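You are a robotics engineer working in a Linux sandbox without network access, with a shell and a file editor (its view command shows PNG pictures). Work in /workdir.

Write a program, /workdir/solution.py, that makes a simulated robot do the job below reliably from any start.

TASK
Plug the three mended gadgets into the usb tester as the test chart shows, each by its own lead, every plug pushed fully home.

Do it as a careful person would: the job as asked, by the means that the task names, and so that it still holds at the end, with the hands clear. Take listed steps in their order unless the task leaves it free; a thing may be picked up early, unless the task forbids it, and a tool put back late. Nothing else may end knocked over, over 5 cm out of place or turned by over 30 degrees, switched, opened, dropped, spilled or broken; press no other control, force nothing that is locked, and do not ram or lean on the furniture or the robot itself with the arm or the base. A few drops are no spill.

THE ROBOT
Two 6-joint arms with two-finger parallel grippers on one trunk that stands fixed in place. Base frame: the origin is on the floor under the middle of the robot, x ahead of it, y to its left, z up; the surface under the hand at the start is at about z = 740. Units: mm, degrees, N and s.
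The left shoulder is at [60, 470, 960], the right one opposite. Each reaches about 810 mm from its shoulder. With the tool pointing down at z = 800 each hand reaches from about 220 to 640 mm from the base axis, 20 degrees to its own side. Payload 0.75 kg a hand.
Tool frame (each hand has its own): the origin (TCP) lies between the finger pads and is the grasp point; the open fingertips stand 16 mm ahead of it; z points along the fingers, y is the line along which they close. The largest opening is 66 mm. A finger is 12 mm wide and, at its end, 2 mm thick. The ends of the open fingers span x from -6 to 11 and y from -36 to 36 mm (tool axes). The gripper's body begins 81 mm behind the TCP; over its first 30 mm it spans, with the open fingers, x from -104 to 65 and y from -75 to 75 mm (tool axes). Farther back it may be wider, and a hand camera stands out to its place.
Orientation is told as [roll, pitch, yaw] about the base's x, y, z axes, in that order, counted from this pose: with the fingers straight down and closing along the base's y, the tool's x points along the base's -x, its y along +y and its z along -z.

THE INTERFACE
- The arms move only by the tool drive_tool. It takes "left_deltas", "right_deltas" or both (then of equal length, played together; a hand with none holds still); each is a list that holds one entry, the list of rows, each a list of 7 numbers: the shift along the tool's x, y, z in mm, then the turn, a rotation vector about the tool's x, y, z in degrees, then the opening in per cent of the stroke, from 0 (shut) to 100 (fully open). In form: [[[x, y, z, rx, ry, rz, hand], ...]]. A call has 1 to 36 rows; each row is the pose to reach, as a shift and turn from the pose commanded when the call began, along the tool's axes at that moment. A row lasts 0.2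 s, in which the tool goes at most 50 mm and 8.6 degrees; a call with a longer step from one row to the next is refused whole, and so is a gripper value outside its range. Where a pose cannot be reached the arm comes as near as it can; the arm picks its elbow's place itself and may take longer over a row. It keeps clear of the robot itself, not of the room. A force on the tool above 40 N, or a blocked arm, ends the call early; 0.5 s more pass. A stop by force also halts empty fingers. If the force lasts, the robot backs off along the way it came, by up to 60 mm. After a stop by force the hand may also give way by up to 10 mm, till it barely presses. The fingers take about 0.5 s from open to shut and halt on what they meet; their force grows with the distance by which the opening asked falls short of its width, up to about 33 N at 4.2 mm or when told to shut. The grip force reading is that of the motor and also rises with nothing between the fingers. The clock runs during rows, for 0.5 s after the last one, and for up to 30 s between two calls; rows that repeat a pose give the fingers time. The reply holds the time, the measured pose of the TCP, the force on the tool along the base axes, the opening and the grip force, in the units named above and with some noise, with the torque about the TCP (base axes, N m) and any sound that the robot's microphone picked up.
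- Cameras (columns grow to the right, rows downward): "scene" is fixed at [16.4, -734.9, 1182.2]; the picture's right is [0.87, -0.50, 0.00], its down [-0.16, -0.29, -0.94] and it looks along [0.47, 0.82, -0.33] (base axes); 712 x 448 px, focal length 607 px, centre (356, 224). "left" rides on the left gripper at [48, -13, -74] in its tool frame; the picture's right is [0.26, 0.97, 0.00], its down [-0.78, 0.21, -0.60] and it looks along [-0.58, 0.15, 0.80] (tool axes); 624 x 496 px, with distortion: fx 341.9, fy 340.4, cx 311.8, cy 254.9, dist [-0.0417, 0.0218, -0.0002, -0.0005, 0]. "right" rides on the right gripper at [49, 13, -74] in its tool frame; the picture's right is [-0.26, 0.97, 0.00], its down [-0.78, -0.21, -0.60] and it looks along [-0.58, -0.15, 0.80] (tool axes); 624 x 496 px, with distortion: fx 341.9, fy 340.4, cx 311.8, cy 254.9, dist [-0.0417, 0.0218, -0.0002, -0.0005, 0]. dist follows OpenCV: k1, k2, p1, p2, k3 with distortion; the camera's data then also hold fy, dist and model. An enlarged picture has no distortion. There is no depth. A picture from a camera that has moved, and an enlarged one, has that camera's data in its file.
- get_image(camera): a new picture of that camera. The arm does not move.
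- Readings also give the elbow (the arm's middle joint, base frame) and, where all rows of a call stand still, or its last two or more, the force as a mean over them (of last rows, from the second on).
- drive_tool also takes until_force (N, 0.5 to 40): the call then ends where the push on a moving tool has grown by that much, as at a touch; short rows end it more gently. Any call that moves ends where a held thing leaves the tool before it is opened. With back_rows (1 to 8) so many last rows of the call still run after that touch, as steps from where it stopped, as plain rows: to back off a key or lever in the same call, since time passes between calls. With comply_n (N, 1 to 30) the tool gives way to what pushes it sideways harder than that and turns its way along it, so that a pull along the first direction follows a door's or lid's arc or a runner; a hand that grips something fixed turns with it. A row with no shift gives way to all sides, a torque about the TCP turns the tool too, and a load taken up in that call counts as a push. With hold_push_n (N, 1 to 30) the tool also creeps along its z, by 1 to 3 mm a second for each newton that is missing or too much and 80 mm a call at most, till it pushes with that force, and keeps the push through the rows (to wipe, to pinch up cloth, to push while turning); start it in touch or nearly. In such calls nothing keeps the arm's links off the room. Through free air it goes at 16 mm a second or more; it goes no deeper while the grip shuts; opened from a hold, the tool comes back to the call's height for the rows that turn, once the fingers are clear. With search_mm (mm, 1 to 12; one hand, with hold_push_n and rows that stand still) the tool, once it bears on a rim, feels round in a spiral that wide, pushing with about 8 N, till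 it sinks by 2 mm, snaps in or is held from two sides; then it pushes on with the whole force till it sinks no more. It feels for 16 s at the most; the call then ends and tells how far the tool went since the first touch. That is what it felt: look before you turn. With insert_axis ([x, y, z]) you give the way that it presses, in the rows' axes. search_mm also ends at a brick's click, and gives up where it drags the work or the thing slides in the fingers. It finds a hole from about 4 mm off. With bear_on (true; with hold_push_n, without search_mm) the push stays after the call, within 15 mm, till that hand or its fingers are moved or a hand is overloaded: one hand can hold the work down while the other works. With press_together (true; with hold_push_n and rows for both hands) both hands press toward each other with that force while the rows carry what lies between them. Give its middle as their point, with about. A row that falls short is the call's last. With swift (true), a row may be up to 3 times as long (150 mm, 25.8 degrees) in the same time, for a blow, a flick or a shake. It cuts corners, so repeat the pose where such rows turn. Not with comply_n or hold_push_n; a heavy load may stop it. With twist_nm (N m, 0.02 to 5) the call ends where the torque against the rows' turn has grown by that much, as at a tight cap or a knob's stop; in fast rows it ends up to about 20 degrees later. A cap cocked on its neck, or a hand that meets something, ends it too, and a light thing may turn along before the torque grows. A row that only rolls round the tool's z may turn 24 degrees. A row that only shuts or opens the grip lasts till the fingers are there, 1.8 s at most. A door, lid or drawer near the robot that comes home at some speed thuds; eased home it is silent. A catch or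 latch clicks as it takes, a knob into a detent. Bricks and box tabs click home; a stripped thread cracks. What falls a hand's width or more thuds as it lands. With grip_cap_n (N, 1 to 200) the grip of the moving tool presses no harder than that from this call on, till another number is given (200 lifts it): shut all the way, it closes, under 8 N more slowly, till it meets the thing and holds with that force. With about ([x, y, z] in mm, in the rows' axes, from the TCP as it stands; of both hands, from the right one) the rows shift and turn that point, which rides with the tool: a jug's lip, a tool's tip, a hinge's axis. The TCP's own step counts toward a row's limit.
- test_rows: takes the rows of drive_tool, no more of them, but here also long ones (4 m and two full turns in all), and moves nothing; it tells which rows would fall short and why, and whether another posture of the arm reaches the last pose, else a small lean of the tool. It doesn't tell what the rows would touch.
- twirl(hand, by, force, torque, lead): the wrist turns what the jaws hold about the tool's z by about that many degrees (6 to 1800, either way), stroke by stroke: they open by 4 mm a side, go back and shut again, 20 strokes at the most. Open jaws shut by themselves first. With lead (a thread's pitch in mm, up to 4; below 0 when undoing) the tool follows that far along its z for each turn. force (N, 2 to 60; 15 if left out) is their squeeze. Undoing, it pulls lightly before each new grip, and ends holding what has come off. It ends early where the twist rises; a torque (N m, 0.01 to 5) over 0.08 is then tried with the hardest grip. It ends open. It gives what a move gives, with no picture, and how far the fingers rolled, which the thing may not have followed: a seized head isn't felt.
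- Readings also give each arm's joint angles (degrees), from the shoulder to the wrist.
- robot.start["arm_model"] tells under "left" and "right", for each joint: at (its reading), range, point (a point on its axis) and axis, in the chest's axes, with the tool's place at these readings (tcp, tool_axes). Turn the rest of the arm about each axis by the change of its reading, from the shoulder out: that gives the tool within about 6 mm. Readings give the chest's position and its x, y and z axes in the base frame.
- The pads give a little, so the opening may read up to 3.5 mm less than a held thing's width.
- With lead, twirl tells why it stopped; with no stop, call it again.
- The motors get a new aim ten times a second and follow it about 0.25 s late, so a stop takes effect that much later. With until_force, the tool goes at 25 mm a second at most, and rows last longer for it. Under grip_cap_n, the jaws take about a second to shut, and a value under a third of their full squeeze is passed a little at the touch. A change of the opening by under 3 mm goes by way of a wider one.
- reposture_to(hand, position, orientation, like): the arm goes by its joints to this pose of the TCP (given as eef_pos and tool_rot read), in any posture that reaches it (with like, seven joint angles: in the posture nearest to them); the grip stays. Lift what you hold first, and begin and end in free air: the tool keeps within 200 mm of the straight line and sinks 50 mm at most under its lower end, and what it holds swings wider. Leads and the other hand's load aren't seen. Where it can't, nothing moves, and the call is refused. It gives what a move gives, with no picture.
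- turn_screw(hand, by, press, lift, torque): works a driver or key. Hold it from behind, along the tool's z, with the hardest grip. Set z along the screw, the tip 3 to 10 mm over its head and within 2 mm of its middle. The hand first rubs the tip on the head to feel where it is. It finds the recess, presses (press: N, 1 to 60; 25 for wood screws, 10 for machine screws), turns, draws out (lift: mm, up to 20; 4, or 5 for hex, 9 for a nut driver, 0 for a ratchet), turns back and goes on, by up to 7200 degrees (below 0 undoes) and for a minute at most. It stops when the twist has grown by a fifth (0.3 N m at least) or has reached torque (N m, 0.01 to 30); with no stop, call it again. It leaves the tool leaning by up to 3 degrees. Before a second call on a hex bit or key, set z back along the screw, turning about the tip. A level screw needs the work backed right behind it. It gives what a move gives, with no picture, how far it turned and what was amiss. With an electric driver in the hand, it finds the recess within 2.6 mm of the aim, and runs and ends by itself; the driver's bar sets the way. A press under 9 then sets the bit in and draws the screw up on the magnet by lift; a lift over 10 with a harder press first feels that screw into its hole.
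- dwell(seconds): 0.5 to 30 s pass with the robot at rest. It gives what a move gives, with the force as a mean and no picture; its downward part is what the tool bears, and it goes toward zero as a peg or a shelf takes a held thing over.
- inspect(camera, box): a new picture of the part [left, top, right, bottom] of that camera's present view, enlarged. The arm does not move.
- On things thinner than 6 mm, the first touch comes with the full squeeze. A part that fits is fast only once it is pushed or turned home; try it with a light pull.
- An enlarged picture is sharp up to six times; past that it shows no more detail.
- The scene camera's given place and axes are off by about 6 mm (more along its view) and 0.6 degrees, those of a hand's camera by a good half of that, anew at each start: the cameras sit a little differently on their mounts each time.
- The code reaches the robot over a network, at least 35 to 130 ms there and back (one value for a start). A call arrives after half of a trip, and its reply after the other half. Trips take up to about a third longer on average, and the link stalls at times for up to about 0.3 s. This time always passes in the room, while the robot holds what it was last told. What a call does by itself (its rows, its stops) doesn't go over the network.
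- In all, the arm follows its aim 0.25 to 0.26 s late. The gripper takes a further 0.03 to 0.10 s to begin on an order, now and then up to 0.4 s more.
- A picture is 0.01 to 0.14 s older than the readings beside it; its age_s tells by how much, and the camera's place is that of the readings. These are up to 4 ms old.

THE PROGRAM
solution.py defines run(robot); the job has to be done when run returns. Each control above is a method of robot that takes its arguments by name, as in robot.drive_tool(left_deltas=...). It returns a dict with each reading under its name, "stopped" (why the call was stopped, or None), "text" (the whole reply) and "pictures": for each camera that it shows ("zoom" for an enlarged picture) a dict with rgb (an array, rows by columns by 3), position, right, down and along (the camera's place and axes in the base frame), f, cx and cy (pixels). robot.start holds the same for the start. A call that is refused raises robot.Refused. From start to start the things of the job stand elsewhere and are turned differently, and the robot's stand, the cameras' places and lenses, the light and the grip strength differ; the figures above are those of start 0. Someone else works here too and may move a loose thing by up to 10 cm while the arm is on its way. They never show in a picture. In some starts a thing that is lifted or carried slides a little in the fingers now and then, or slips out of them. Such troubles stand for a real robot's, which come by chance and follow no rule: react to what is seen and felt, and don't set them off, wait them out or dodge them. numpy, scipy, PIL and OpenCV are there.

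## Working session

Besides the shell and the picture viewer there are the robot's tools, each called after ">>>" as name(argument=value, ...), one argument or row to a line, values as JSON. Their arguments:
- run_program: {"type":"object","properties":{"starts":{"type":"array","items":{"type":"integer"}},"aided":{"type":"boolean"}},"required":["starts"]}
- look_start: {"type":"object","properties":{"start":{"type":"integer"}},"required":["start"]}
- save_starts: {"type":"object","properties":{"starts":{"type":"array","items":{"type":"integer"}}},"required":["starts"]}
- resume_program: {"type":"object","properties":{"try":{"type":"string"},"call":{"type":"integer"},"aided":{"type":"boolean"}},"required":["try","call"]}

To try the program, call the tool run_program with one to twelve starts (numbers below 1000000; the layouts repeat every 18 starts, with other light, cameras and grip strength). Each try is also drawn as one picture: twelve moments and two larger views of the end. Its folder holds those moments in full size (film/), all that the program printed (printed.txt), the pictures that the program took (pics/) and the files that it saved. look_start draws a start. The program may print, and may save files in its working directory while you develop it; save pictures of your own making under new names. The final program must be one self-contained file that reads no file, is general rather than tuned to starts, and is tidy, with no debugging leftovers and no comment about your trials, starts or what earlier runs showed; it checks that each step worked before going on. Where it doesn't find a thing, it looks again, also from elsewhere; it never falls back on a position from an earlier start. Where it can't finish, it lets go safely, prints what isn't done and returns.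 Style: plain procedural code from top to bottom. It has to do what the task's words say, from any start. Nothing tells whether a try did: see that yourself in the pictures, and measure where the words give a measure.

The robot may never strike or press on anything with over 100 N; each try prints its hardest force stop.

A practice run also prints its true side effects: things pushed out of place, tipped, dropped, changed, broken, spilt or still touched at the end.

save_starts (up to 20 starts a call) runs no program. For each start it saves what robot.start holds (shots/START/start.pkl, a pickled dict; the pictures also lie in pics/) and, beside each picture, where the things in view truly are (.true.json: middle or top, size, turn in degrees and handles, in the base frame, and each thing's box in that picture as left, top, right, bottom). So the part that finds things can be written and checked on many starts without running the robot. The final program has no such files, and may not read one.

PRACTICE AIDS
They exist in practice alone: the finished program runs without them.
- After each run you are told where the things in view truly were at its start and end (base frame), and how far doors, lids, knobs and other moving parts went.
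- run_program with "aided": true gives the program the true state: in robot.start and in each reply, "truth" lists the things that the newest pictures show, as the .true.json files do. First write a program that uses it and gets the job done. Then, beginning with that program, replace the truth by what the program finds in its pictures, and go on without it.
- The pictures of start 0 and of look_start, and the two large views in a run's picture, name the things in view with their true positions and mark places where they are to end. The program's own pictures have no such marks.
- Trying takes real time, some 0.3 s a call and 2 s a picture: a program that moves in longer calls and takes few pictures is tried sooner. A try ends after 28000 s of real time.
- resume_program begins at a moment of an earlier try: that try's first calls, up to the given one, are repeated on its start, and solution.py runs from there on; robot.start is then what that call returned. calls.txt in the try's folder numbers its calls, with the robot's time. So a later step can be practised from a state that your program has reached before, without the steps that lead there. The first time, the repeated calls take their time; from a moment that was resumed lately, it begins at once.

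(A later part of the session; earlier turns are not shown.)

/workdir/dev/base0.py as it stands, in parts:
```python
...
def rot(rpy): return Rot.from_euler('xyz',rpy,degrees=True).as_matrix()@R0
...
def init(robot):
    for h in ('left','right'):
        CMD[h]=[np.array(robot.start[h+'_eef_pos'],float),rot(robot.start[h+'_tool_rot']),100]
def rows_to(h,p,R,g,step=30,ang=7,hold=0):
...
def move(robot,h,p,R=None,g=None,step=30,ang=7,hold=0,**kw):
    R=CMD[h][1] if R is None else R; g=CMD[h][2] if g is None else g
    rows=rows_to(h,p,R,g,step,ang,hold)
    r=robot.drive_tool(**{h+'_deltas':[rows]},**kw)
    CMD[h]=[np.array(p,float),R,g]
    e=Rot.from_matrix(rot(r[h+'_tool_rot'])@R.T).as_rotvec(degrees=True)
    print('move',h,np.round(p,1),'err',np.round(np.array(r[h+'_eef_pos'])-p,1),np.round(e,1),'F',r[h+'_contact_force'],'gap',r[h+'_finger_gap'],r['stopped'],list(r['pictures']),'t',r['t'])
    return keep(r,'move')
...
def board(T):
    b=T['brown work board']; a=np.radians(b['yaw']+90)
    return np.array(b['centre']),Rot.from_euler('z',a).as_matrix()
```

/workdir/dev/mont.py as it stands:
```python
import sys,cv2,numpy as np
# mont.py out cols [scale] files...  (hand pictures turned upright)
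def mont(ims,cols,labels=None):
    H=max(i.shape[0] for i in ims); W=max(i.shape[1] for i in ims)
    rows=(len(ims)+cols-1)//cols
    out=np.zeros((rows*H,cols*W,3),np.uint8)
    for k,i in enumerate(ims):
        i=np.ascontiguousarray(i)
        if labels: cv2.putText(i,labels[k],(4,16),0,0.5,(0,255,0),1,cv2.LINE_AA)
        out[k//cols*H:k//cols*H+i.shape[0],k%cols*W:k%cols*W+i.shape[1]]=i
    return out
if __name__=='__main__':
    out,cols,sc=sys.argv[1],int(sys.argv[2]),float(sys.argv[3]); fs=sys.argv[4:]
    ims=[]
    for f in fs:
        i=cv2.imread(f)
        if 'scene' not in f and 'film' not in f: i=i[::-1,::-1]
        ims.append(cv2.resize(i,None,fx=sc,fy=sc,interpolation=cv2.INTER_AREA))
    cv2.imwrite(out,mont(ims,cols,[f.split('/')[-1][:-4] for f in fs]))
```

View /workdir/v/a.png

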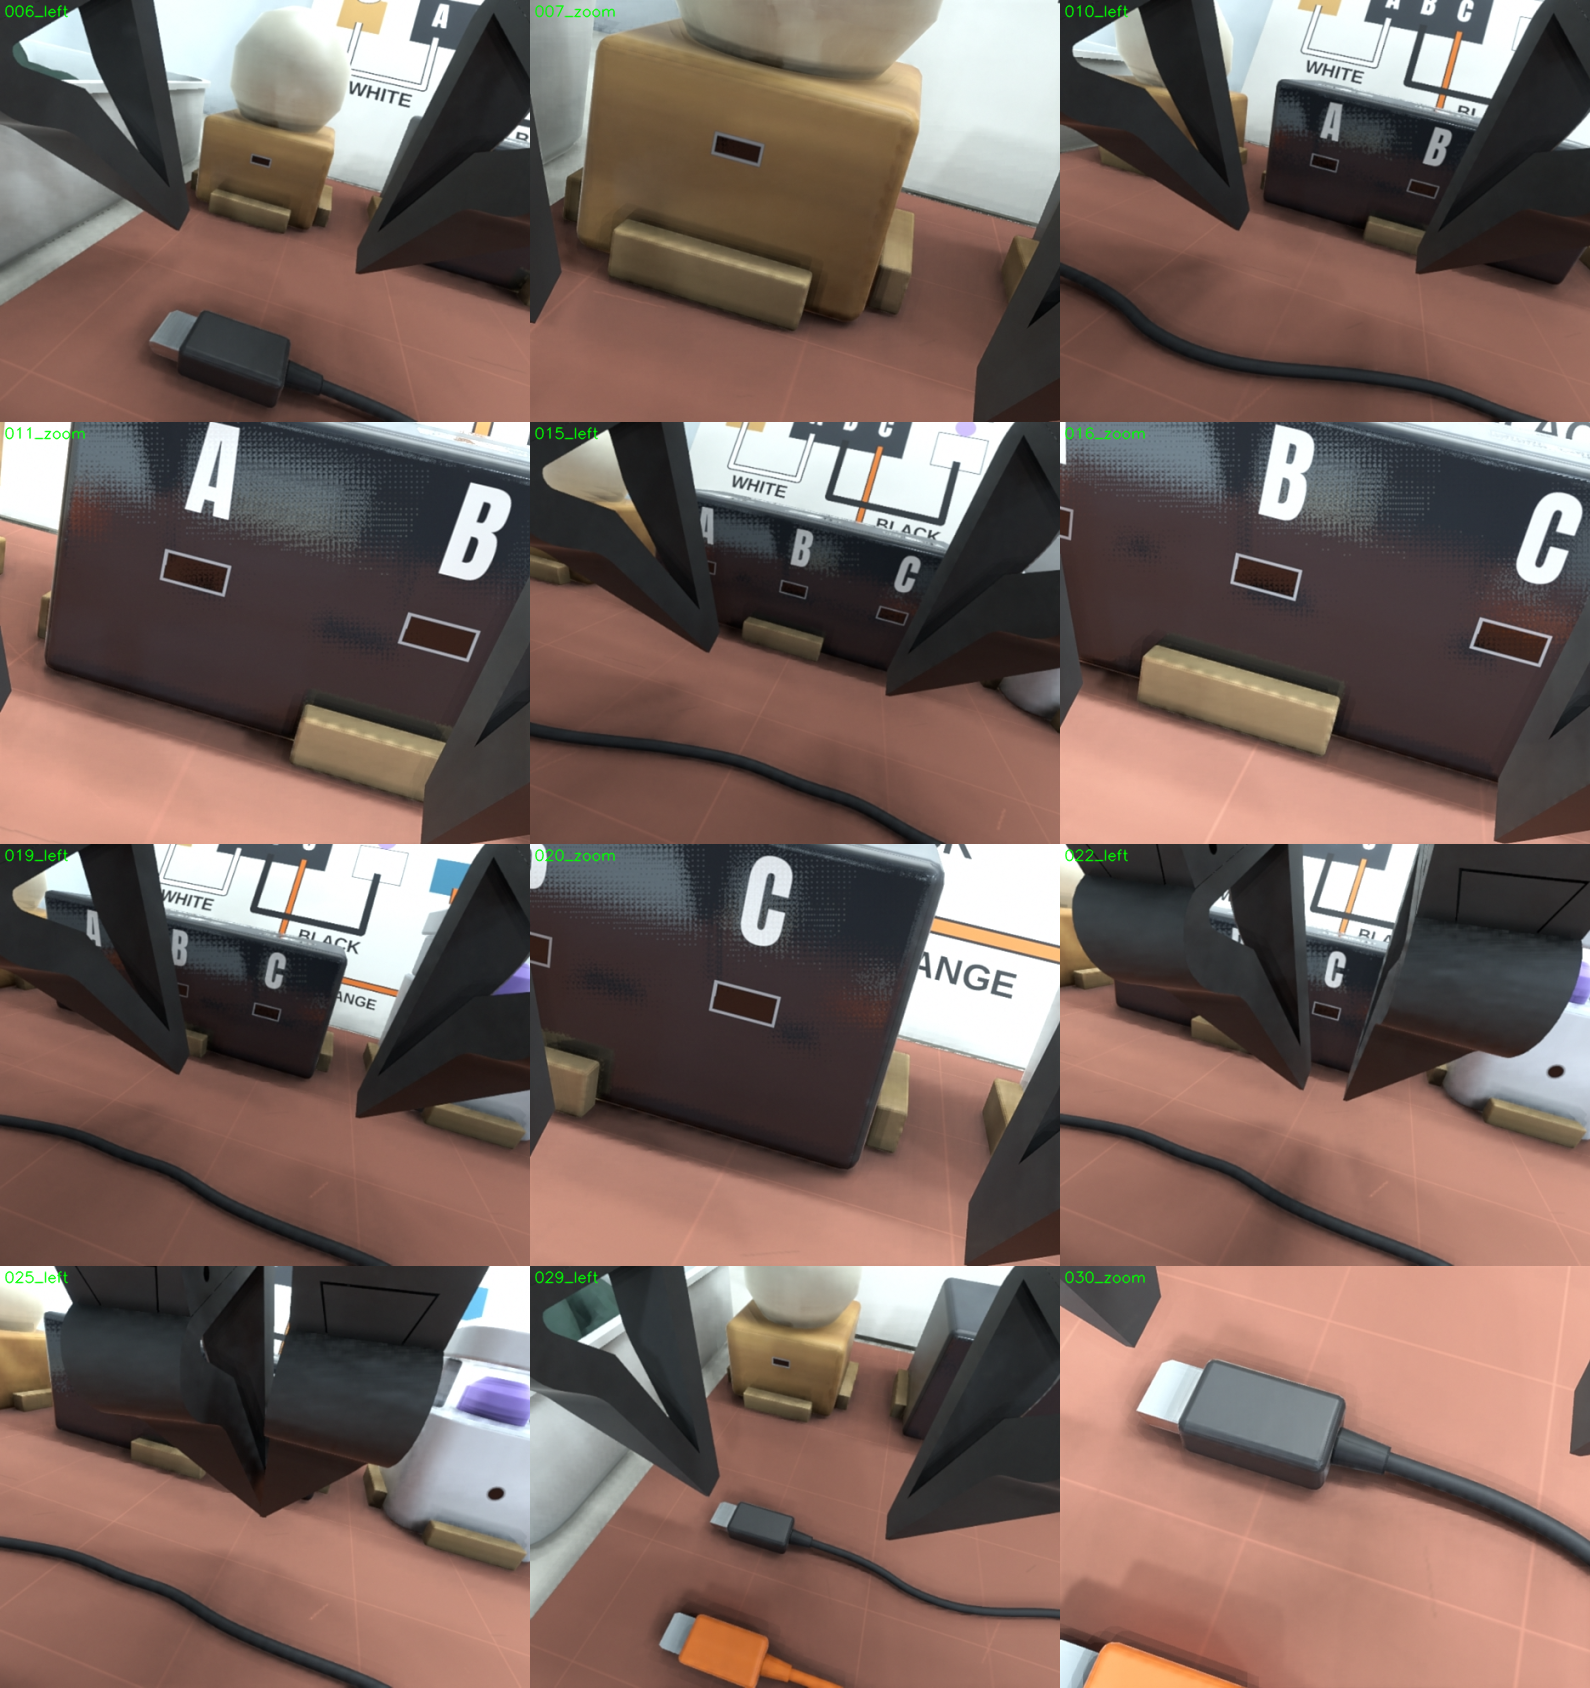

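View /workdir/v/b.png

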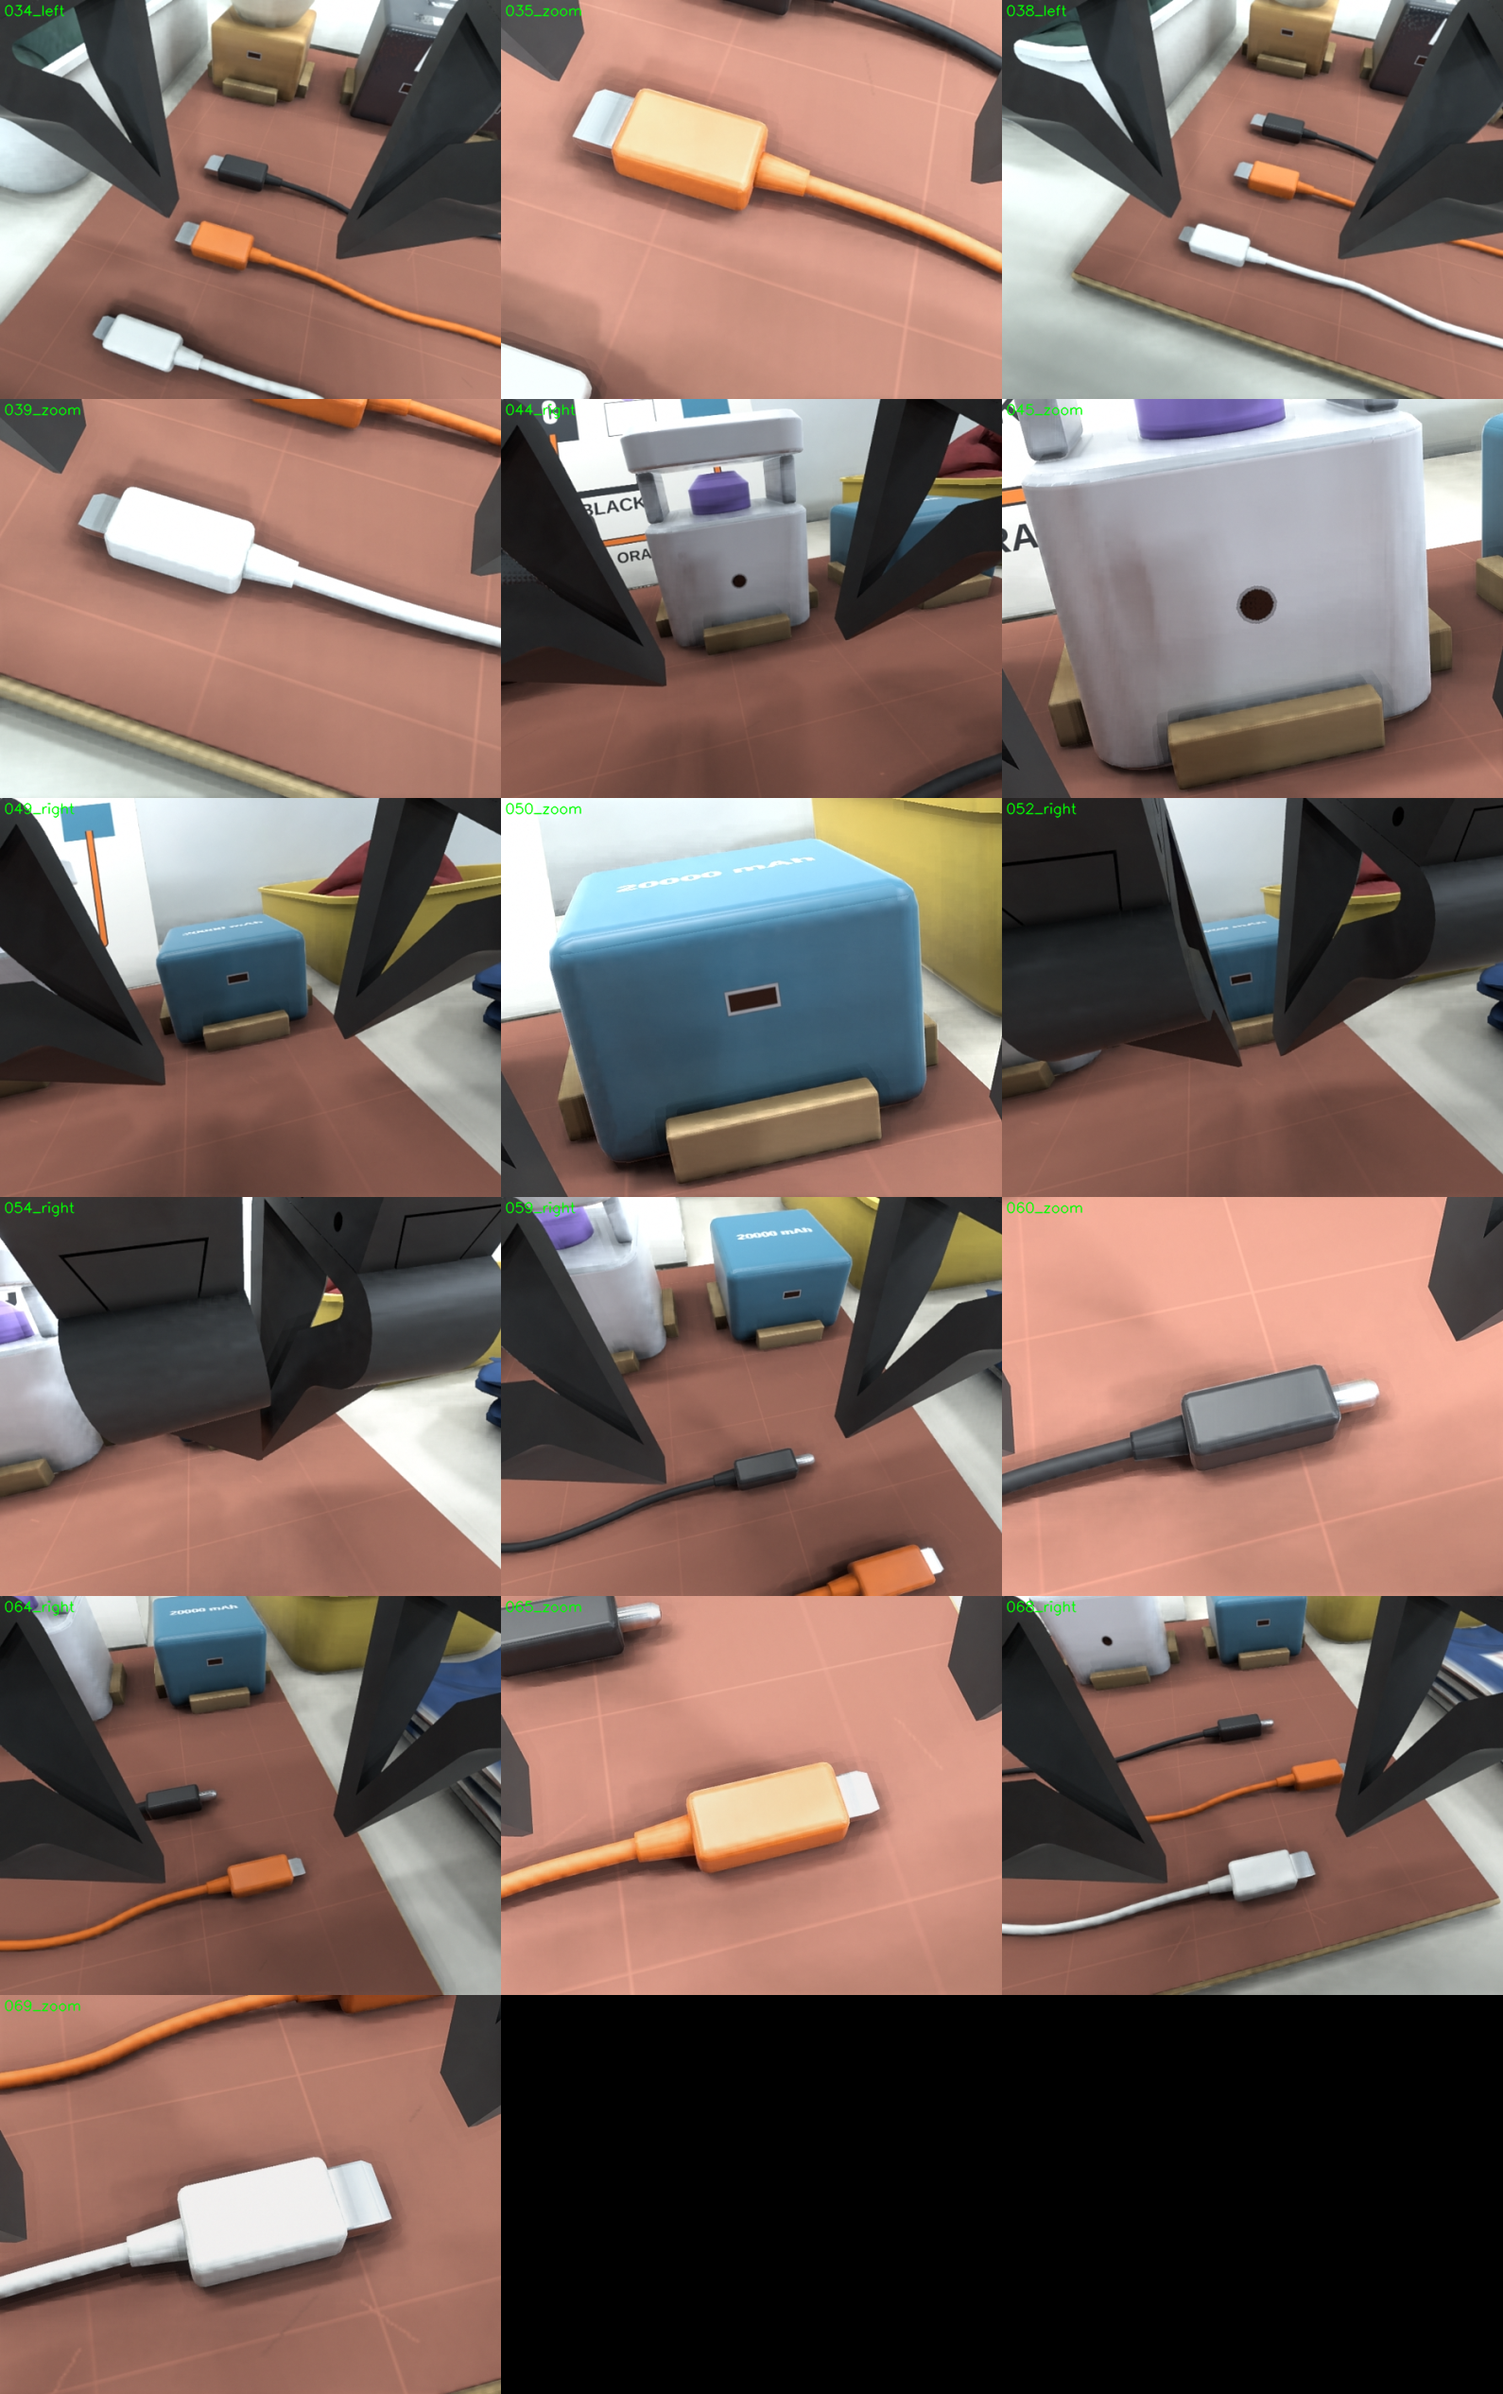

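```bash
cd /workdir
cat > dev/col.py <<'EOF'
import pickle,json,numpy as np,cv2,sys
sys.path.insert(0,'dev'); from base0 import *
for i in range(18):
    s=pickle.load(open(f'shots/{i}/start.pkl','rb'))
    T={t['name']:t for c in ('scene','left','right') for t in json.load(open(f'shots/{i}/pics/000_{c}.true.json'))['things']}
    b,B=board(T)
    out=[]
    for cam in ('scene','left','right'):
        c=s['pictures'][cam]; im=c['rgb'].astype(float)+4
        a=np.log(im[...,0]/im[...,1]); bb=np.log(im[...,1]/im[...,2]); L=im.mean(2)
        m=(a>.2)&(a<.8)&(bb<.35)&(bb>-.1)&(L>35)
        g=(abs(a)<.15)&(abs(bb)<.25)&(L>110)
        bl=(a<-.3)&(L>40)
        o=(a>.45)&(bb>.5)&(L>60)
        w=(a>.12)&(a<.42)&(bb>.38)&(bb<.8)&(L>50)
        out.append(' '.join('%5.2f,%5.2f,%3d'%(np.median(a[k]),np.median(bb[k]),np.median(L[k])) if k.sum()>10 else ' '*15 for k in (m,g,o)))
    print('%2d'%i,' | '.join(out))
EOF
python3 dev/col.py
```

```text
 0  0.37, 0.14,100 -0.07,-0.02,203  0.57, 0.61,121 |  0.43, 0.19, 90  0.01, 0.05,157  0.60, 0.60,106 |  0.45, 0.21,107  0.04, 0.09,207  0.63, 0.61,125
 1  0.39, 0.13,102 -0.02, 0.01,210  0.59, 0.57, 78 |  0.36, 0.12,105 -0.05, 0.02,193  0.55, 0.54,115 |  0.39, 0.13,116 -0.02, 0.00,214  0.59, 0.63,139
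 2  0.45, 0.23, 74  0.01, 0.07,171  0.61, 0.60, 95 |  0.47, 0.24, 96  0.05, 0.12,163  0.64, 0.64,113 |  0.47, 0.22, 81  0.04, 0.08,160  0.64, 0.64, 98
 3  0.44, 0.19, 82  0.02, 0.07,176  0.61, 0.55, 93 |  0.44, 0.18, 84  0.03, 0.07,151  0.63, 0.61,100 |  0.44, 0.16, 79  0.02, 0.04,137  0.62, 0.58, 95
 4  0.44, 0.16, 94 -0.00, 0.01,180  0.63, 0.61,122 |  0.45, 0.17,104  0.03, 0.05,177  0.65, 0.64,128 |  0.44, 0.13,107  0.02, 0.02,178  0.60, 0.60,130
 5  0.46, 0.16, 98  0.03, 0.04,188  0.64, 0.60,120 |  0.43, 0.15, 91  0.01, 0.04,173  0.61, 0.60,109 |  0.52, 0.20,104  0.09, 0.08,190  0.69, 0.65,124
 6  0.46, 0.19, 90  0.05, 0.07,197  0.65, 0.58,105 |  0.44, 0.16, 90  0.02, 0.04,176  0.65, 0.65,112 |  0.47, 0.17, 90  0.04, 0.05,164  0.66, 0.64,113
 7  0.41, 0.15, 99 -0.04,-0.00,199  0.60, 0.61,124 |  0.37, 0.13,111 -0.04, 0.03,204  0.55, 0.55,134 |  0.38, 0.15,116 -0.03, 0.02,226  0.55, 0.60,155
 8  0.46, 0.17,104  0.05, 0.05,208  0.61, 0.60, 86 |  0.42, 0.16, 95  0.01, 0.05,170  0.63, 0.61,112 |  0.43, 0.15, 85  0.01, 0.03,165  0.63, 0.62,103
 9  0.45, 0.15,103  0.00,-0.01,220  0.63, 0.57,138 |  0.43, 0.15, 93  0.00, 0.02,167  0.60, 0.61,114 |  0.48, 0.19, 99  0.05, 0.06,181  0.60, 0.62,132
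10  0.42, 0.16, 76  0.01, 0.04,162  0.62, 0.54, 95 |  0.43, 0.18, 95  0.02, 0.07,170  0.61, 0.59,113 |  0.39, 0.25, 82 -0.02, 0.13,163  0.58, 0.64, 98
11  0.41, 0.15, 94 -0.04, 0.00,163  0.61, 0.62,115 |  0.38, 0.13, 83 -0.04, 0.02,151  0.58, 0.55, 97 |  0.42, 0.15, 87  0.00, 0.04,169  0.60, 0.57,106
12  0.38, 0.15, 91 -0.06,-0.01,183  0.61, 0.57, 99 |  0.44, 0.18, 86  0.02, 0.07,151  0.60, 0.59,103 |  0.44, 0.18, 97  0.02, 0.08,182  0.58, 0.57,112
13  0.41, 0.16, 79 -0.03, 0.01,172  0.61, 0.62,107 |  0.42, 0.18,103  0.00, 0.06,185  0.63, 0.67,127 |  0.40, 0.15, 84 -0.02, 0.03,177  0.60, 0.62,106
14  0.40, 0.16,109 -0.01, 0.05,210  0.59, 0.58, 92 |  0.52, 0.25,106  0.10, 0.13,193  0.67, 0.63,120 |  0.39, 0.15,109 -0.02, 0.05,208  0.55, 0.59,129
15  0.46, 0.22, 77  0.04, 0.09,175  0.62, 0.55,101 |  0.45, 0.20, 83  0.04, 0.08,160  0.64, 0.61,104 |  0.48, 0.21, 80  0.06, 0.08,170  0.68, 0.68,104
16  0.47, 0.15, 97  0.03,-0.01,197  0.66, 0.61,119 |  0.44, 0.14,112  0.03, 0.03,194  0.61, 0.60,138 |  0.42, 0.14, 97  0.00, 0.03,188  0.61, 0.57,117
17  0.41, 0.13, 69 -0.03, 0.01,156  0.59, 0.58, 96 |  0.44, 0.17, 74  0.02, 0.05,145  0.65, 0.64, 96 |  0.43, 0.15, 73  0.00, 0.03,144  0.64, 0.59, 85
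```

```bash
cd /workdir; cat > dev/vis0.py <<'EOF'
import numpy as np, cv2
from scipy.spatial.transform import Rotation as Rot
RNG=np.random.default_rng(0)
def pose(R=np.eye(3),p=(0,0,0)):
    T=np.eye(4); T[:3,:3]=R; T[:3,3]=p; return T
inv=np.linalg.inv
def apply(T,P): return np.asarray(P,float)@T[:3,:3].T+T[:3,3]
def twist(d): return pose(Rot.from_rotvec(d[3:],degrees=True).as_matrix(),d[:3])
def untwist(T): return np.r_[T[:3,3],Rot.from_matrix(T[:3,:3]).as_rotvec(degrees=True)]
def make_view(pic):
    rgb=pic['rgb']; f=pic['f']; c=np.array([pic['cx'],pic['cy']])-0.5
    if 'dist' in pic:
        K=np.array([[f,0,c[0]],[0,pic['fy'],c[1]],[0,0,1]]); K2=K.copy(); K2[1,1]=f
        rgb=cv2.remap(rgb,*cv2.initUndistortRectifyMap(K,np.array(pic['dist'],float),None,K2,rgb.shape[1::-1],cv2.CV_32FC1),cv2.INTER_CUBIC,borderMode=cv2.BORDER_REPLICATE)
    R=Rot.from_matrix(np.c_[pic['right'],pic['down'],pic['along']]).as_matrix()
    return dict(rgb=rgb.astype(np.float32),f=f,c=c,cam=pose(R,pic['position']))
def project(v,Q): return v['c']+v['f']*Q[...,:2]/np.maximum(Q[...,2:],1)
def rays(v,uv): return np.c_[(uv-v['c'])/v['f'],np.ones(len(uv))]
def sample(im,uv,border=cv2.BORDER_CONSTANT):
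    uv=np.asarray(uv,np.float32); shape=uv.shape[:-1]
    m=uv.reshape(-1,shape[-1],2) if len(shape)>1 else uv[None]
    return cv2.remap(im,m,None,cv2.INTER_LINEAR,borderMode=border).reshape(shape+im.shape[2:])
BOARD,WOOD,DARK,LIGHT,BLUE,OTHER=range(6)
def chroma(rgb):
    g=np.log(rgb+4); return g[...,0]-g[...,1],g[...,1]-g[...,2],rgb.mean(-1)
def materials(v):
    a,b,L=chroma(cv2.GaussianBlur(v['rgb'],(0,0),1))
    m=(a>.25)&(a<.62)&(b>0)&(b<.35)&(L>35); ref=90
    if m.sum()>500:
        a=a-np.median(a[m])+.43; b=b-np.median(b[m])+.16; ref=np.median(L[m])
    near=lambda a0,b0,sa,sb: np.exp(-((a-a0)/sa)**4-((b-b0)/sb)**4)
    ramp=lambda x,lo,hi: np.clip((x-lo)/(hi-lo),0,1)
    board=near(.43,.15,.17,.17)*ramp(L/ref,.35,.5)
    return np.dstack([board,near(.24,.52,.2,.25)*ramp(L/ref,.35,.5),ramp(L/ref,.95,.7)*ramp(a,.35,.25)*ramp(a,-.35,-.25)*ramp(b,.35,.25),
        near(0,.03,.17,.2)*ramp(L/ref,.9,1.2),ramp(a,-.2,-.35),(1-board)*.5]).astype(np.float32)
def solids(p=None):
    S=[((-170,-280,-12),(170,280,0),BOARD,0)]
    for (x0,x1,y,w,h,mat,r) in [(55,135,62,170,70,DARK,3),(55,125,228,70,50,WOOD,4),(55,135,-105,80,60,LIGHT,10),(55,135,-226,75,52,BLUE,4)]:
        S.append(((x0,y-w/2,0),(x1,y+w/2,h),mat,r))
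        xm=(x0+x1)/2
        S+= [((x0-8.5,y-20,0),(x0-.5,y+20,12),WOOD,1),((xm-20,y-w/2-8.5,0),(xm+20,y-w/2-.5,12),WOOD,1),((xm-20,y+w/2+.5,0),(xm+20,y+w/2+8.5,12),WOOD,1)]
    S+=[((55,-145,90),(135,-65,105),LIGHT,7),((62,200,50),(118,256,109),LIGHT,28)]
    return S
SOL=solids()
LO=np.array([s[0] for s in SOL],float); HI=np.array([s[1] for s in SOL],float); MAT=np.array([s[2] for s in SOL])
def cast(o,D,lo=LO,hi=HI):
    D=np.where(abs(D)<1e-9,1e-9,D)[:,None]
    t0,t1=(lo-o)/D,(hi-o)/D
    near,far=np.minimum(t0,t1).max(2),np.maximum(t0,t1).min(2)
    t=np.where((near<far)&(near>0),near,np.inf)
    return t.min(1),t.argmin(1)
def cem(score,sigma,n=300,rounds=10):
    sigma=np.array(sigma,float); mean,A=np.zeros(len(sigma)),np.diag(sigma)
    for k in range(rounds):
        d=mean+RNG.standard_normal((n*(4 if k==0 else 1),len(sigma)))@A.T; d[0]=mean
        s=score(d); e=d[np.argsort(-s)[:n//10]]
        A=np.linalg.cholesky(np.cov(e.T)*1.2+np.diag(sigma*.03)**2+np.outer(e.mean(0)-mean,e.mean(0)-mean)*.3); mean=e.mean(0)
    return mean,score(mean[None])[0]
def moved(d,Q):
    return np.einsum('kij,nj->kni',Rot.from_rotvec(d[:,3:],degrees=True).as_matrix(),Q)+d[:,None,:3]
def coarse(v,X,sigma,pivot=np.eye(4),step=12,blur=5):
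    """X: board->camera; the search moves the board in the pivot frame (pivot->camera)."""
    H,W=v['rgb'].shape[:2]
    uv=np.mgrid[-40:W+40:step,-40:H+40:step].reshape(2,-1).T+RNG.uniform(0,step,(len(range(-40,W+40,step))*len(range(-40,H+40,step)),2))
    C=inv(X); D=rays(v,uv)@C[:3,:3].T
    t,k=cast(C[:3,3],D); mat=MAT[k]
    miss=~np.isfinite(t); t[miss]=(-12-C[2,3])/np.minimum(D[miss,2],-1e-3); mat[miss]=OTHER
    P=C[:3,3]+D*t[:,None]
    ok=(abs(P[:,0])<230)&(abs(P[:,1])<340)&(~miss|(P[:,0]<120)); P,mat=P[ok],mat[ok]
    w=1/np.sqrt(np.bincount(mat,minlength=6)[mat]+30.); w/=w.sum()
    M=materials(v); free=v.get('free',np.ones((H,W),np.float32))
    M=(M-.4)*free[...,None]; M[...,OTHER]=(M[...,OTHER]+.2*free)*2
    M=cv2.GaussianBlur(M,(0,0),blur); M=np.pad(M,((1,1),(1,1),(0,0)))
    Q=apply(inv(pivot)@X,P)
    def score(d):
        u=np.rint(project(v,apply(pivot,moved(d,Q)))).astype(int)+1
        return M[np.clip(u[...,1],0,H+1),np.clip(u[...,0],0,W+1),mat]@w-.002*((d/sigma)**2).sum(1)
    d,s=cem(score,sigma)
    return pivot@twist(d)@inv(pivot)@X,s
def draw(v,X,segs,sc=1,col=(0,255,0),im=None):
    if im is None: im=cv2.resize(np.clip(v['rgb'],0,255).astype(np.uint8)[...,::-1],None,fx=sc,fy=sc,interpolation=cv2.INTER_CUBIC)
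    for a,b in segs:
        Q=apply(X,np.linspace(a,b,20)); Q=Q[Q[:,2]>15]
        if len(Q)>1: cv2.polylines(im,[np.rint(((project(v,Q)+.5)*sc-.5)*16).astype(np.int32)],False,col,1,cv2.LINE_AA,4)
    return im
def box_edges(lo,hi):
    c=np.array([[x,y,z] for x in (lo[0],hi[0]) for y in (lo[1],hi[1]) for z in (lo[2],hi[2])],float)
    return [(c[i],c[j]) for i in range(8) for j in range(i) if (i^j) in (1,2,4)]
EOF
cat > dev/t1.py <<'EOF'
import sys,pickle,json,time; sys.path.insert(0,'dev')
from vis0 import *; from mont import mont
L=pickle.load(open('runs/003_start1/log.pkl','rb'))
Bw=pose(Rot.from_euler('z',-1,degrees=True).as_matrix(),[451,2,752])
segs=[e for l,h in zip(LO,HI) for e in box_edges(l,h)]
ims=[]
for tag,r in L:
    for k,p in r['pictures'].items():
        if k=='zoom' or 'gap' in tag: continue
        v=make_view(p); X0=inv(v['cam'])@Bw; t=time.time()
        X,s=coarse(v,X0,np.array([5,5,5,3,3,3.]))
        print(tag,round(s,3),np.round(untwist(X0@inv(X)),1),round(time.time()-t,2))
        ims.append(draw(v,X,segs)[::-1,::-1])
cv2.imwrite('v/a.png',cv2.resize(mont([ims[i] for i in (0,2,4,5,6,10)],3),None,fx=.8,fy=.8,interpolation=cv2.INTER_AREA))
EOF
python3 dev/t1.py
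```

```text
sock228 0.364 [ -4.8  -8.2 -23.3   1.9  -1.4  -3.5] 2.13
sock112 0.21 [ 3.5  2.2 -7.1  3.  -1.  -2. ] 2.5
sock62 0.226 [ 0.7  1.7 -7.5  1.9 -1.1 -0.2] 2.53
sock12 0.188 [ -0.9  -1.6 -13.6   1.3  -5.4   0.7] 2.46
black usb plug 0.349 [ -0.2  -1.8 -11.1   1.5  -2.3  -4.7] 2.49
orange usb plug 0.312 [-0.7 -2.2 -8.6  0.9 -3.1 -2.9] 2.54
white small plug 0.339 [  0.5  -3.1 -12.4   1.1  -2.8  -2.9] 2.5
sock-105 0.296 [  0.6  -0.4 -12.4  -0.8   0.2  -0.8] 2.34
sock-226 0.273 [  1.1  -0.3 -14.7  -1.7  -0.1  -1.1] 1.85
black round plug 0.273 [  5.3  -2.5 -14.5   0.4  -1.3   0.2] 2.4
orange small plug 0.303 [  3.8  -3.3 -12.9  -0.5  -1.   -0.7] 2.28
white usb plug 0.283 [ 0.5  2.8 -8.9  0.3  1.4 -0.3] 2.55
```

View /workdir/v/a.png

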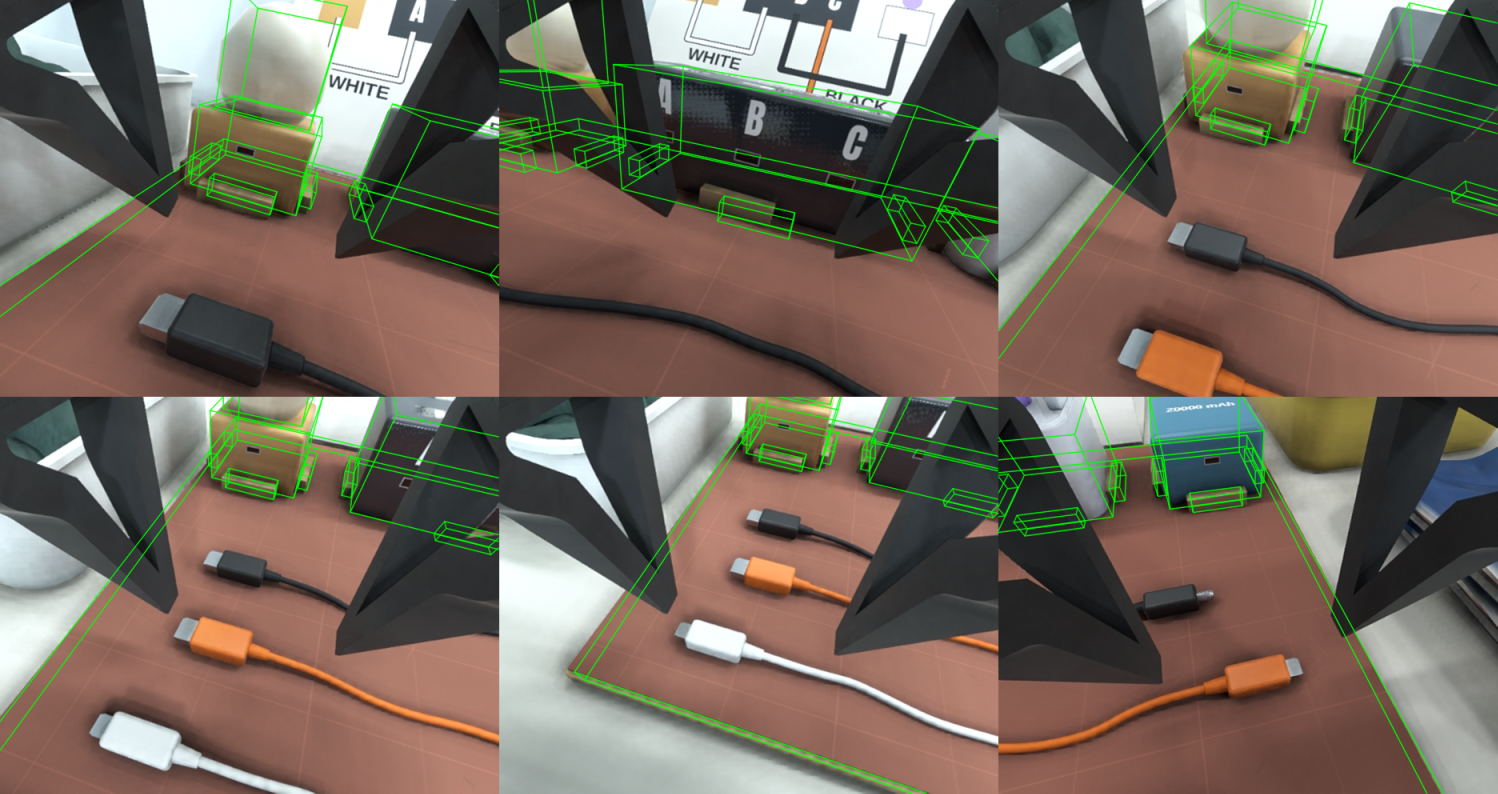

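```bash
cd /workdir; cat > dev/t2.py <<'EOF'
import sys,pickle,json,time; sys.path.insert(0,'dev')
from vis0 import *; from mont import mont
ims=[]
for i in (6,5):
    s=pickle.load(open(f'shots/{i}/start.pkl','rb'))
    T={t['name']:t for c in ('scene','left','right') for t in json.load(open(f'shots/{i}/pics/000_{c}.true.json'))['things']}
    b=T['brown work board']; Bw=pose(Rot.from_euler('z',b['yaw']+90,degrees=True).as_matrix(),b['centre'])
    for cam in ('scene','left'):
        v=make_view(s['pictures'][cam]); X=inv(v['cam'])@Bw
        if cam!='scene': X,_=coarse(v,X,np.array([5,5,5,3,3,3.]))
        g=np.mgrid[200:-200:-.8,300:-300:-.8].transpose(1,2,0); P=np.dstack([g,0*g[...,0]])
        top=sample(v['rgb'],project(v,apply(X,P)))
        l=np.log(top[...,0]+4); e=cv2.GaussianBlur(l,(0,0),1)-cv2.medianBlur((l*40).astype(np.uint8),15)/40
        e=cv2.GaussianBlur(l,(0,0),1)-cv2.GaussianBlur(l,(0,0),3)
        im=cv2.cvtColor(np.clip(128+e*4000,0,255).astype(np.uint8),cv2.COLOR_GRAY2BGR)
        for x in range(-200,201,50): cv2.putText(im,str(x),(0,int((200-x)/.8)+4),0,.4,(0,0,255))
        for y in range(-250,251,50): cv2.putText(im,'|%d'%y,(int((300-y)/.8)-2,495),0,.4,(0,0,255))
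        ims.append(im)
cv2.imwrite('v/a.png',mont(ims,2))
EOF
python3 dev/t2.py
```

```text
(no output)
```

View /workdir/v/a.png

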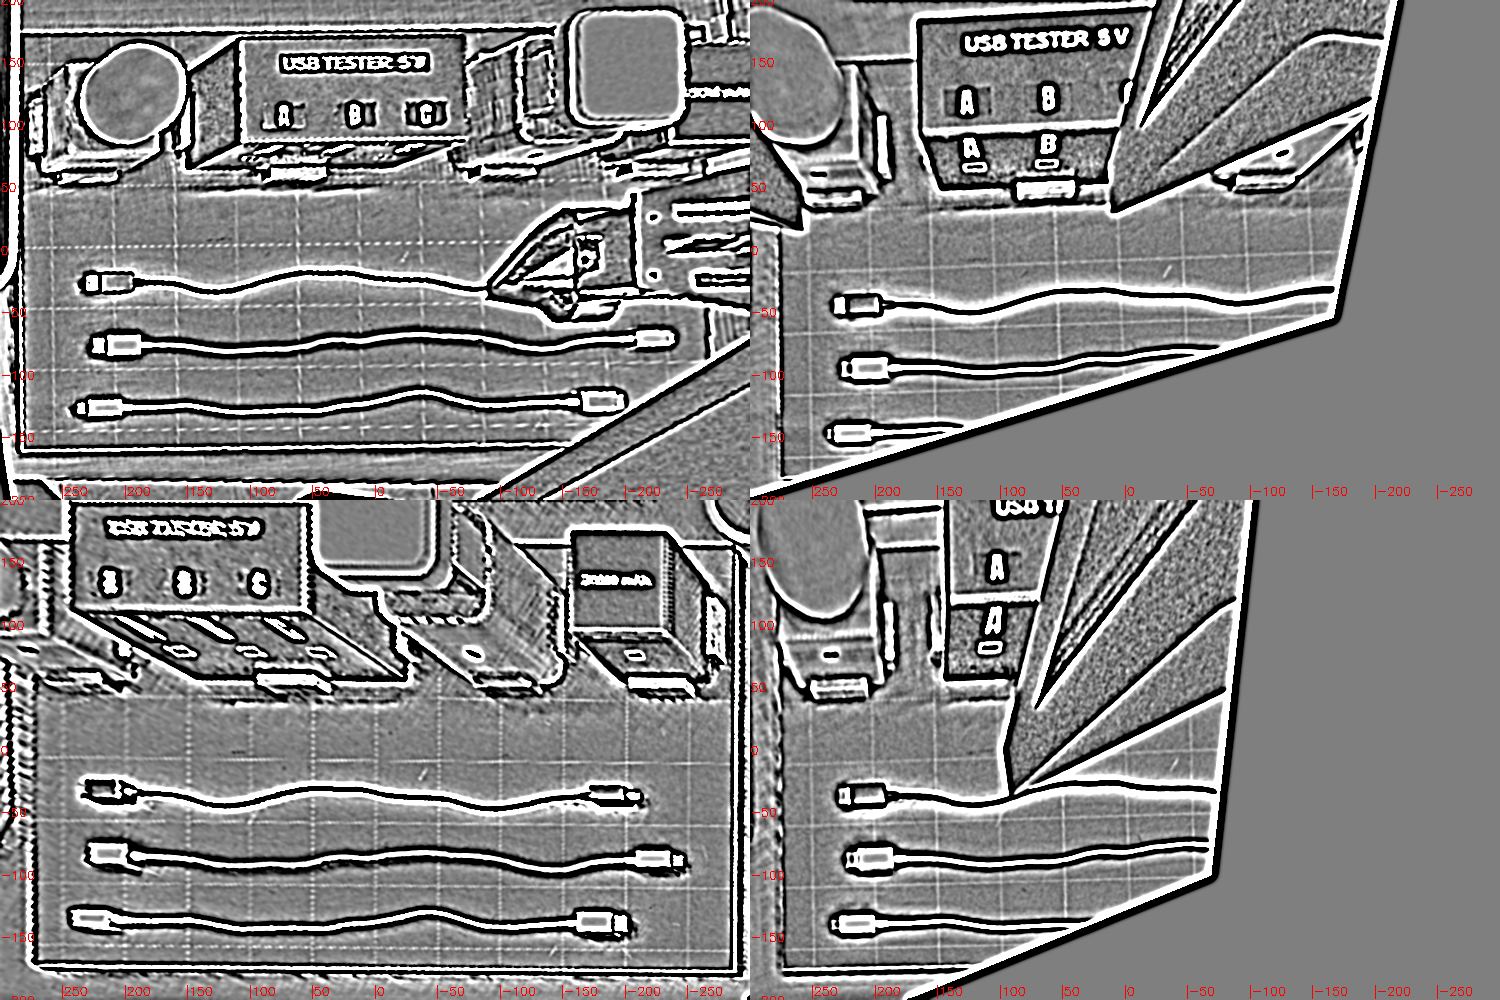

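```bash
cd /workdir; cat > dev/t3.py <<'EOF'
import sys,pickle,json,time; sys.path.insert(0,'dev')
from vis0 import *; from mont import mont; from base0 import rot
L=pickle.load(open('runs/003_start1/log.pkl','rb'))
ims=[];last=None
for tag,r in L:
    if 'left_eef_pos' in r: last=r
    for k,p in r['pictures'].items():
        if k=='left' and tag in('sock12','gap22','sock228'):
            v=make_view(p); im=(255*(np.clip(v['rgb'],0,255)/255)**.55).astype(np.uint8)[...,::-1].copy()
            for x in range(0,624,50): cv2.line(im,(x,0),(x,8),(0,255,0)); cv2.putText(im,str(x),(x,20),0,.35,(0,255,0))
            for y in range(0,496,50): cv2.line(im,(0,y),(8,y),(0,255,0)); cv2.putText(im,str(y),(10,y+4),0,.35,(0,255,0))
            if tag!='sock228': ims.append(im)
        if k!='zoom':
            E=inv(pose(rot(last[k+'_tool_rot']),last[k+'_eef_pos']))@make_view(p)['cam']
            print(k,tag,last[k+'_finger_gap'],np.round(untwist(E),2))
cv2.imwrite('v/a.png',mont(ims,2))
EOF
python3 dev/t3.py | cut -c1-100
```

```text
left sock228 65.9 [ 48.32 -11.57 -75.34 -31.14 -24.08  72.46]
left sock112 65.9 [ 48.26 -11.79 -75.54 -31.05 -24.05  72.51]
left sock62 65.9 [ 48.37 -11.65 -75.6  -31.08 -24.07  72.5 ]
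left sock12 65.9 [ 48.14 -11.22 -75.39 -31.09 -24.01  72.5 ]
left gap22 14.7 [ 48.1  -11.62 -75.21 -31.16 -24.08  72.49]
left gap0 0.0 [ 48.22 -11.73 -75.23 -31.09 -24.07  72.45]
left black usb plug 66.3 [ 49.02 -11.3  -75.34 -31.13 -24.11  72.55]
left orange usb plug 66.3 [ 49.16 -11.64 -75.09 -31.12 -24.02  72.56]
left white small plug 66.3 [ 48.87 -11.69 -75.47 -31.19 -24.04  72.57]
right sock-105 66.1 [ 48.72  13.48 -74.69 -25.65 -33.43 100.84]
right sock-226 66.1 [ 48.57  13.4  -74.99 -25.69 -33.47 100.88]
right gap22 14.4 [ 48.84  13.37 -74.99 -25.62 -33.42 100.83]
right gap0 0.1 [ 48.72  13.29 -74.89 -25.66 -33.44 100.88]
right black round plug 65.9 [ 49.07  13.2  -75.03 -25.7  -33.44 100.91]
right orange small plug 65.9 [ 49.07  13.24 -74.79 -25.64 -33.48 100.92]
right white usb plug 65.9 [ 49.07  13.04 -74.79 -25.66 -33.4  100.88]
```

View /workdir/v/a.png

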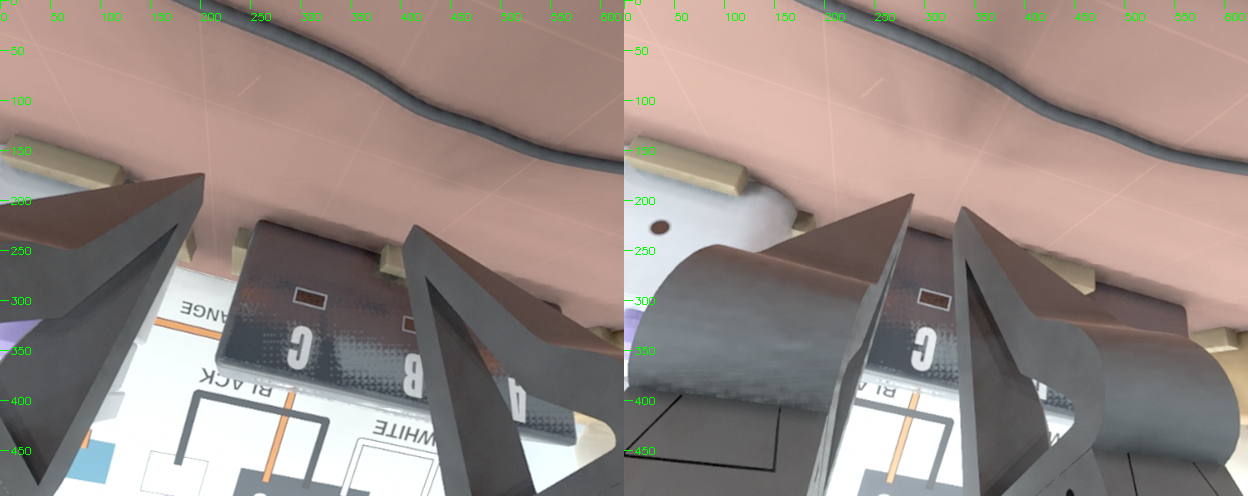

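```bash
cd /workdir; cat > dev/t4.py <<'EOF'
import sys; sys.path.insert(0,'dev')
from vis0 import *
E=twist(np.array([48.2,-11.5,-75.3,-31.1,-24.05,72.5])); v=dict(f=341.9,c=np.array([311.3,254.4]))
def tri(obs):
    A=[];b=[]
    for (u,w,side,g) in obs:
        d=E[:3,:3]@rays(v,np.array([[u,w]],float))[0]; d/=np.linalg.norm(d)
        M=np.eye(3)-np.outer(d,d); S=np.diag([1,side,1])
        A.append(M@S); b.append(M@(E[:3,3]-[0,side*g/2,0]))
    x,res,_,_=np.linalg.lstsq(np.vstack(A),np.concatenate(b),rcond=None); return np.round(x,1),np.round(res,2)
def onp(u,w,side,g,off=0):
    d=E[:3,:3]@rays(v,np.array([[u,w]],float))[0]; t=(side*(g/2+off)-E[1,3])/d[1]; return np.round(E[:3,3]+t*d,1)
print('tip near',tri([(203,174,-1,66),(415,225,1,66),(289,194,-1,14.7),(338,207,1,14.7)]))
print('tip far',tri([(204,201,-1,66),(402,246,1,66),(328,226,1,14.7)]))
print('hole apex',tri([(177,224,-1,66),(426,277,1,66),(342,260,1,14.7)]))
print('knee',tri([(72,250,-1,66),(556,343,1,66),(250,285,-1,14.7),(410,317,1,14.7)]))
for p in [(402,246),(425,350),(451,495)]: print('far edge +',onp(*p,1,66))
for p in [(415,225),(556,343),(600,348),(623,356)]: print('near edge +',onp(*p,1,66))
for p in [(204,201),(53,495),(72,250),(0,243)]: print('-',onp(*p,-1,66))
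for p in [(410,317),(450,325),(470,350),(478,390),(465,430),(425,495),(346,495)]: print('+14',onp(*p,1,14.7))
print('outer hump',tri([(92,245,-1,14.7),(555,336,1,14.7)]),tri([(5,385,-1,14.7),(610,440,1,14.7)]))
print('outer',tri([(130,252,-1,14.7),(470,295,1,14.7)]),tri([(0,205,-1,66),(590,335,1,66)]))
EOF
python3 dev/t4.py
```

```text
tip near (array([ 4. , -0.9, 12.1]), array([5.43]))
tip far (array([-2.9, -2.2, 10.6]), array([5.91]))
hole apex (array([-1.8,  0.6, -5.1]), array([6.5]))
knee (array([ 15.4,   3.9, -39.8]), array([5.43]))
far edge + [-6.  33.  15.1]
far edge + [-11.4  33.  -21.9]
far edge + [-17.5  33.  -50.6]
near edge + [ 3.  33.  13.8]
near edge + [ 18.6  33.  -43.1]
near edge + [ 23.2  33.  -47.5]
near edge + [ 24.8  33.  -49.8]
- [-14.3 -33.   29.1]
- [-16.8 -33.  -56.4]
- [ 17.9 -33.  -42.4]
- [ 25.3 -33.  -51.3]
+14 [ 22.2   7.4 -47.3]
+14 [ 27.8   7.4 -53.4]
+14 [ 28.8   7.4 -57.1]
+14 [ 27.8   7.4 -60.1]
+14 [ 24.7   7.4 -61.8]
+14 [ 16.5   7.4 -63.6]
+14 [ -4.4   7.4 -57. ]
outer hump (array([ 21.8,  21.6, -45.2]), array([0.])) (array([ 20.2,  20.5, -59.4]), array([2.85]))
outer (array([  8.3,  25. , -26.1]), array([11.8])) (array([ 17.8,  11. , -37.7]), array([1.03]))
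```

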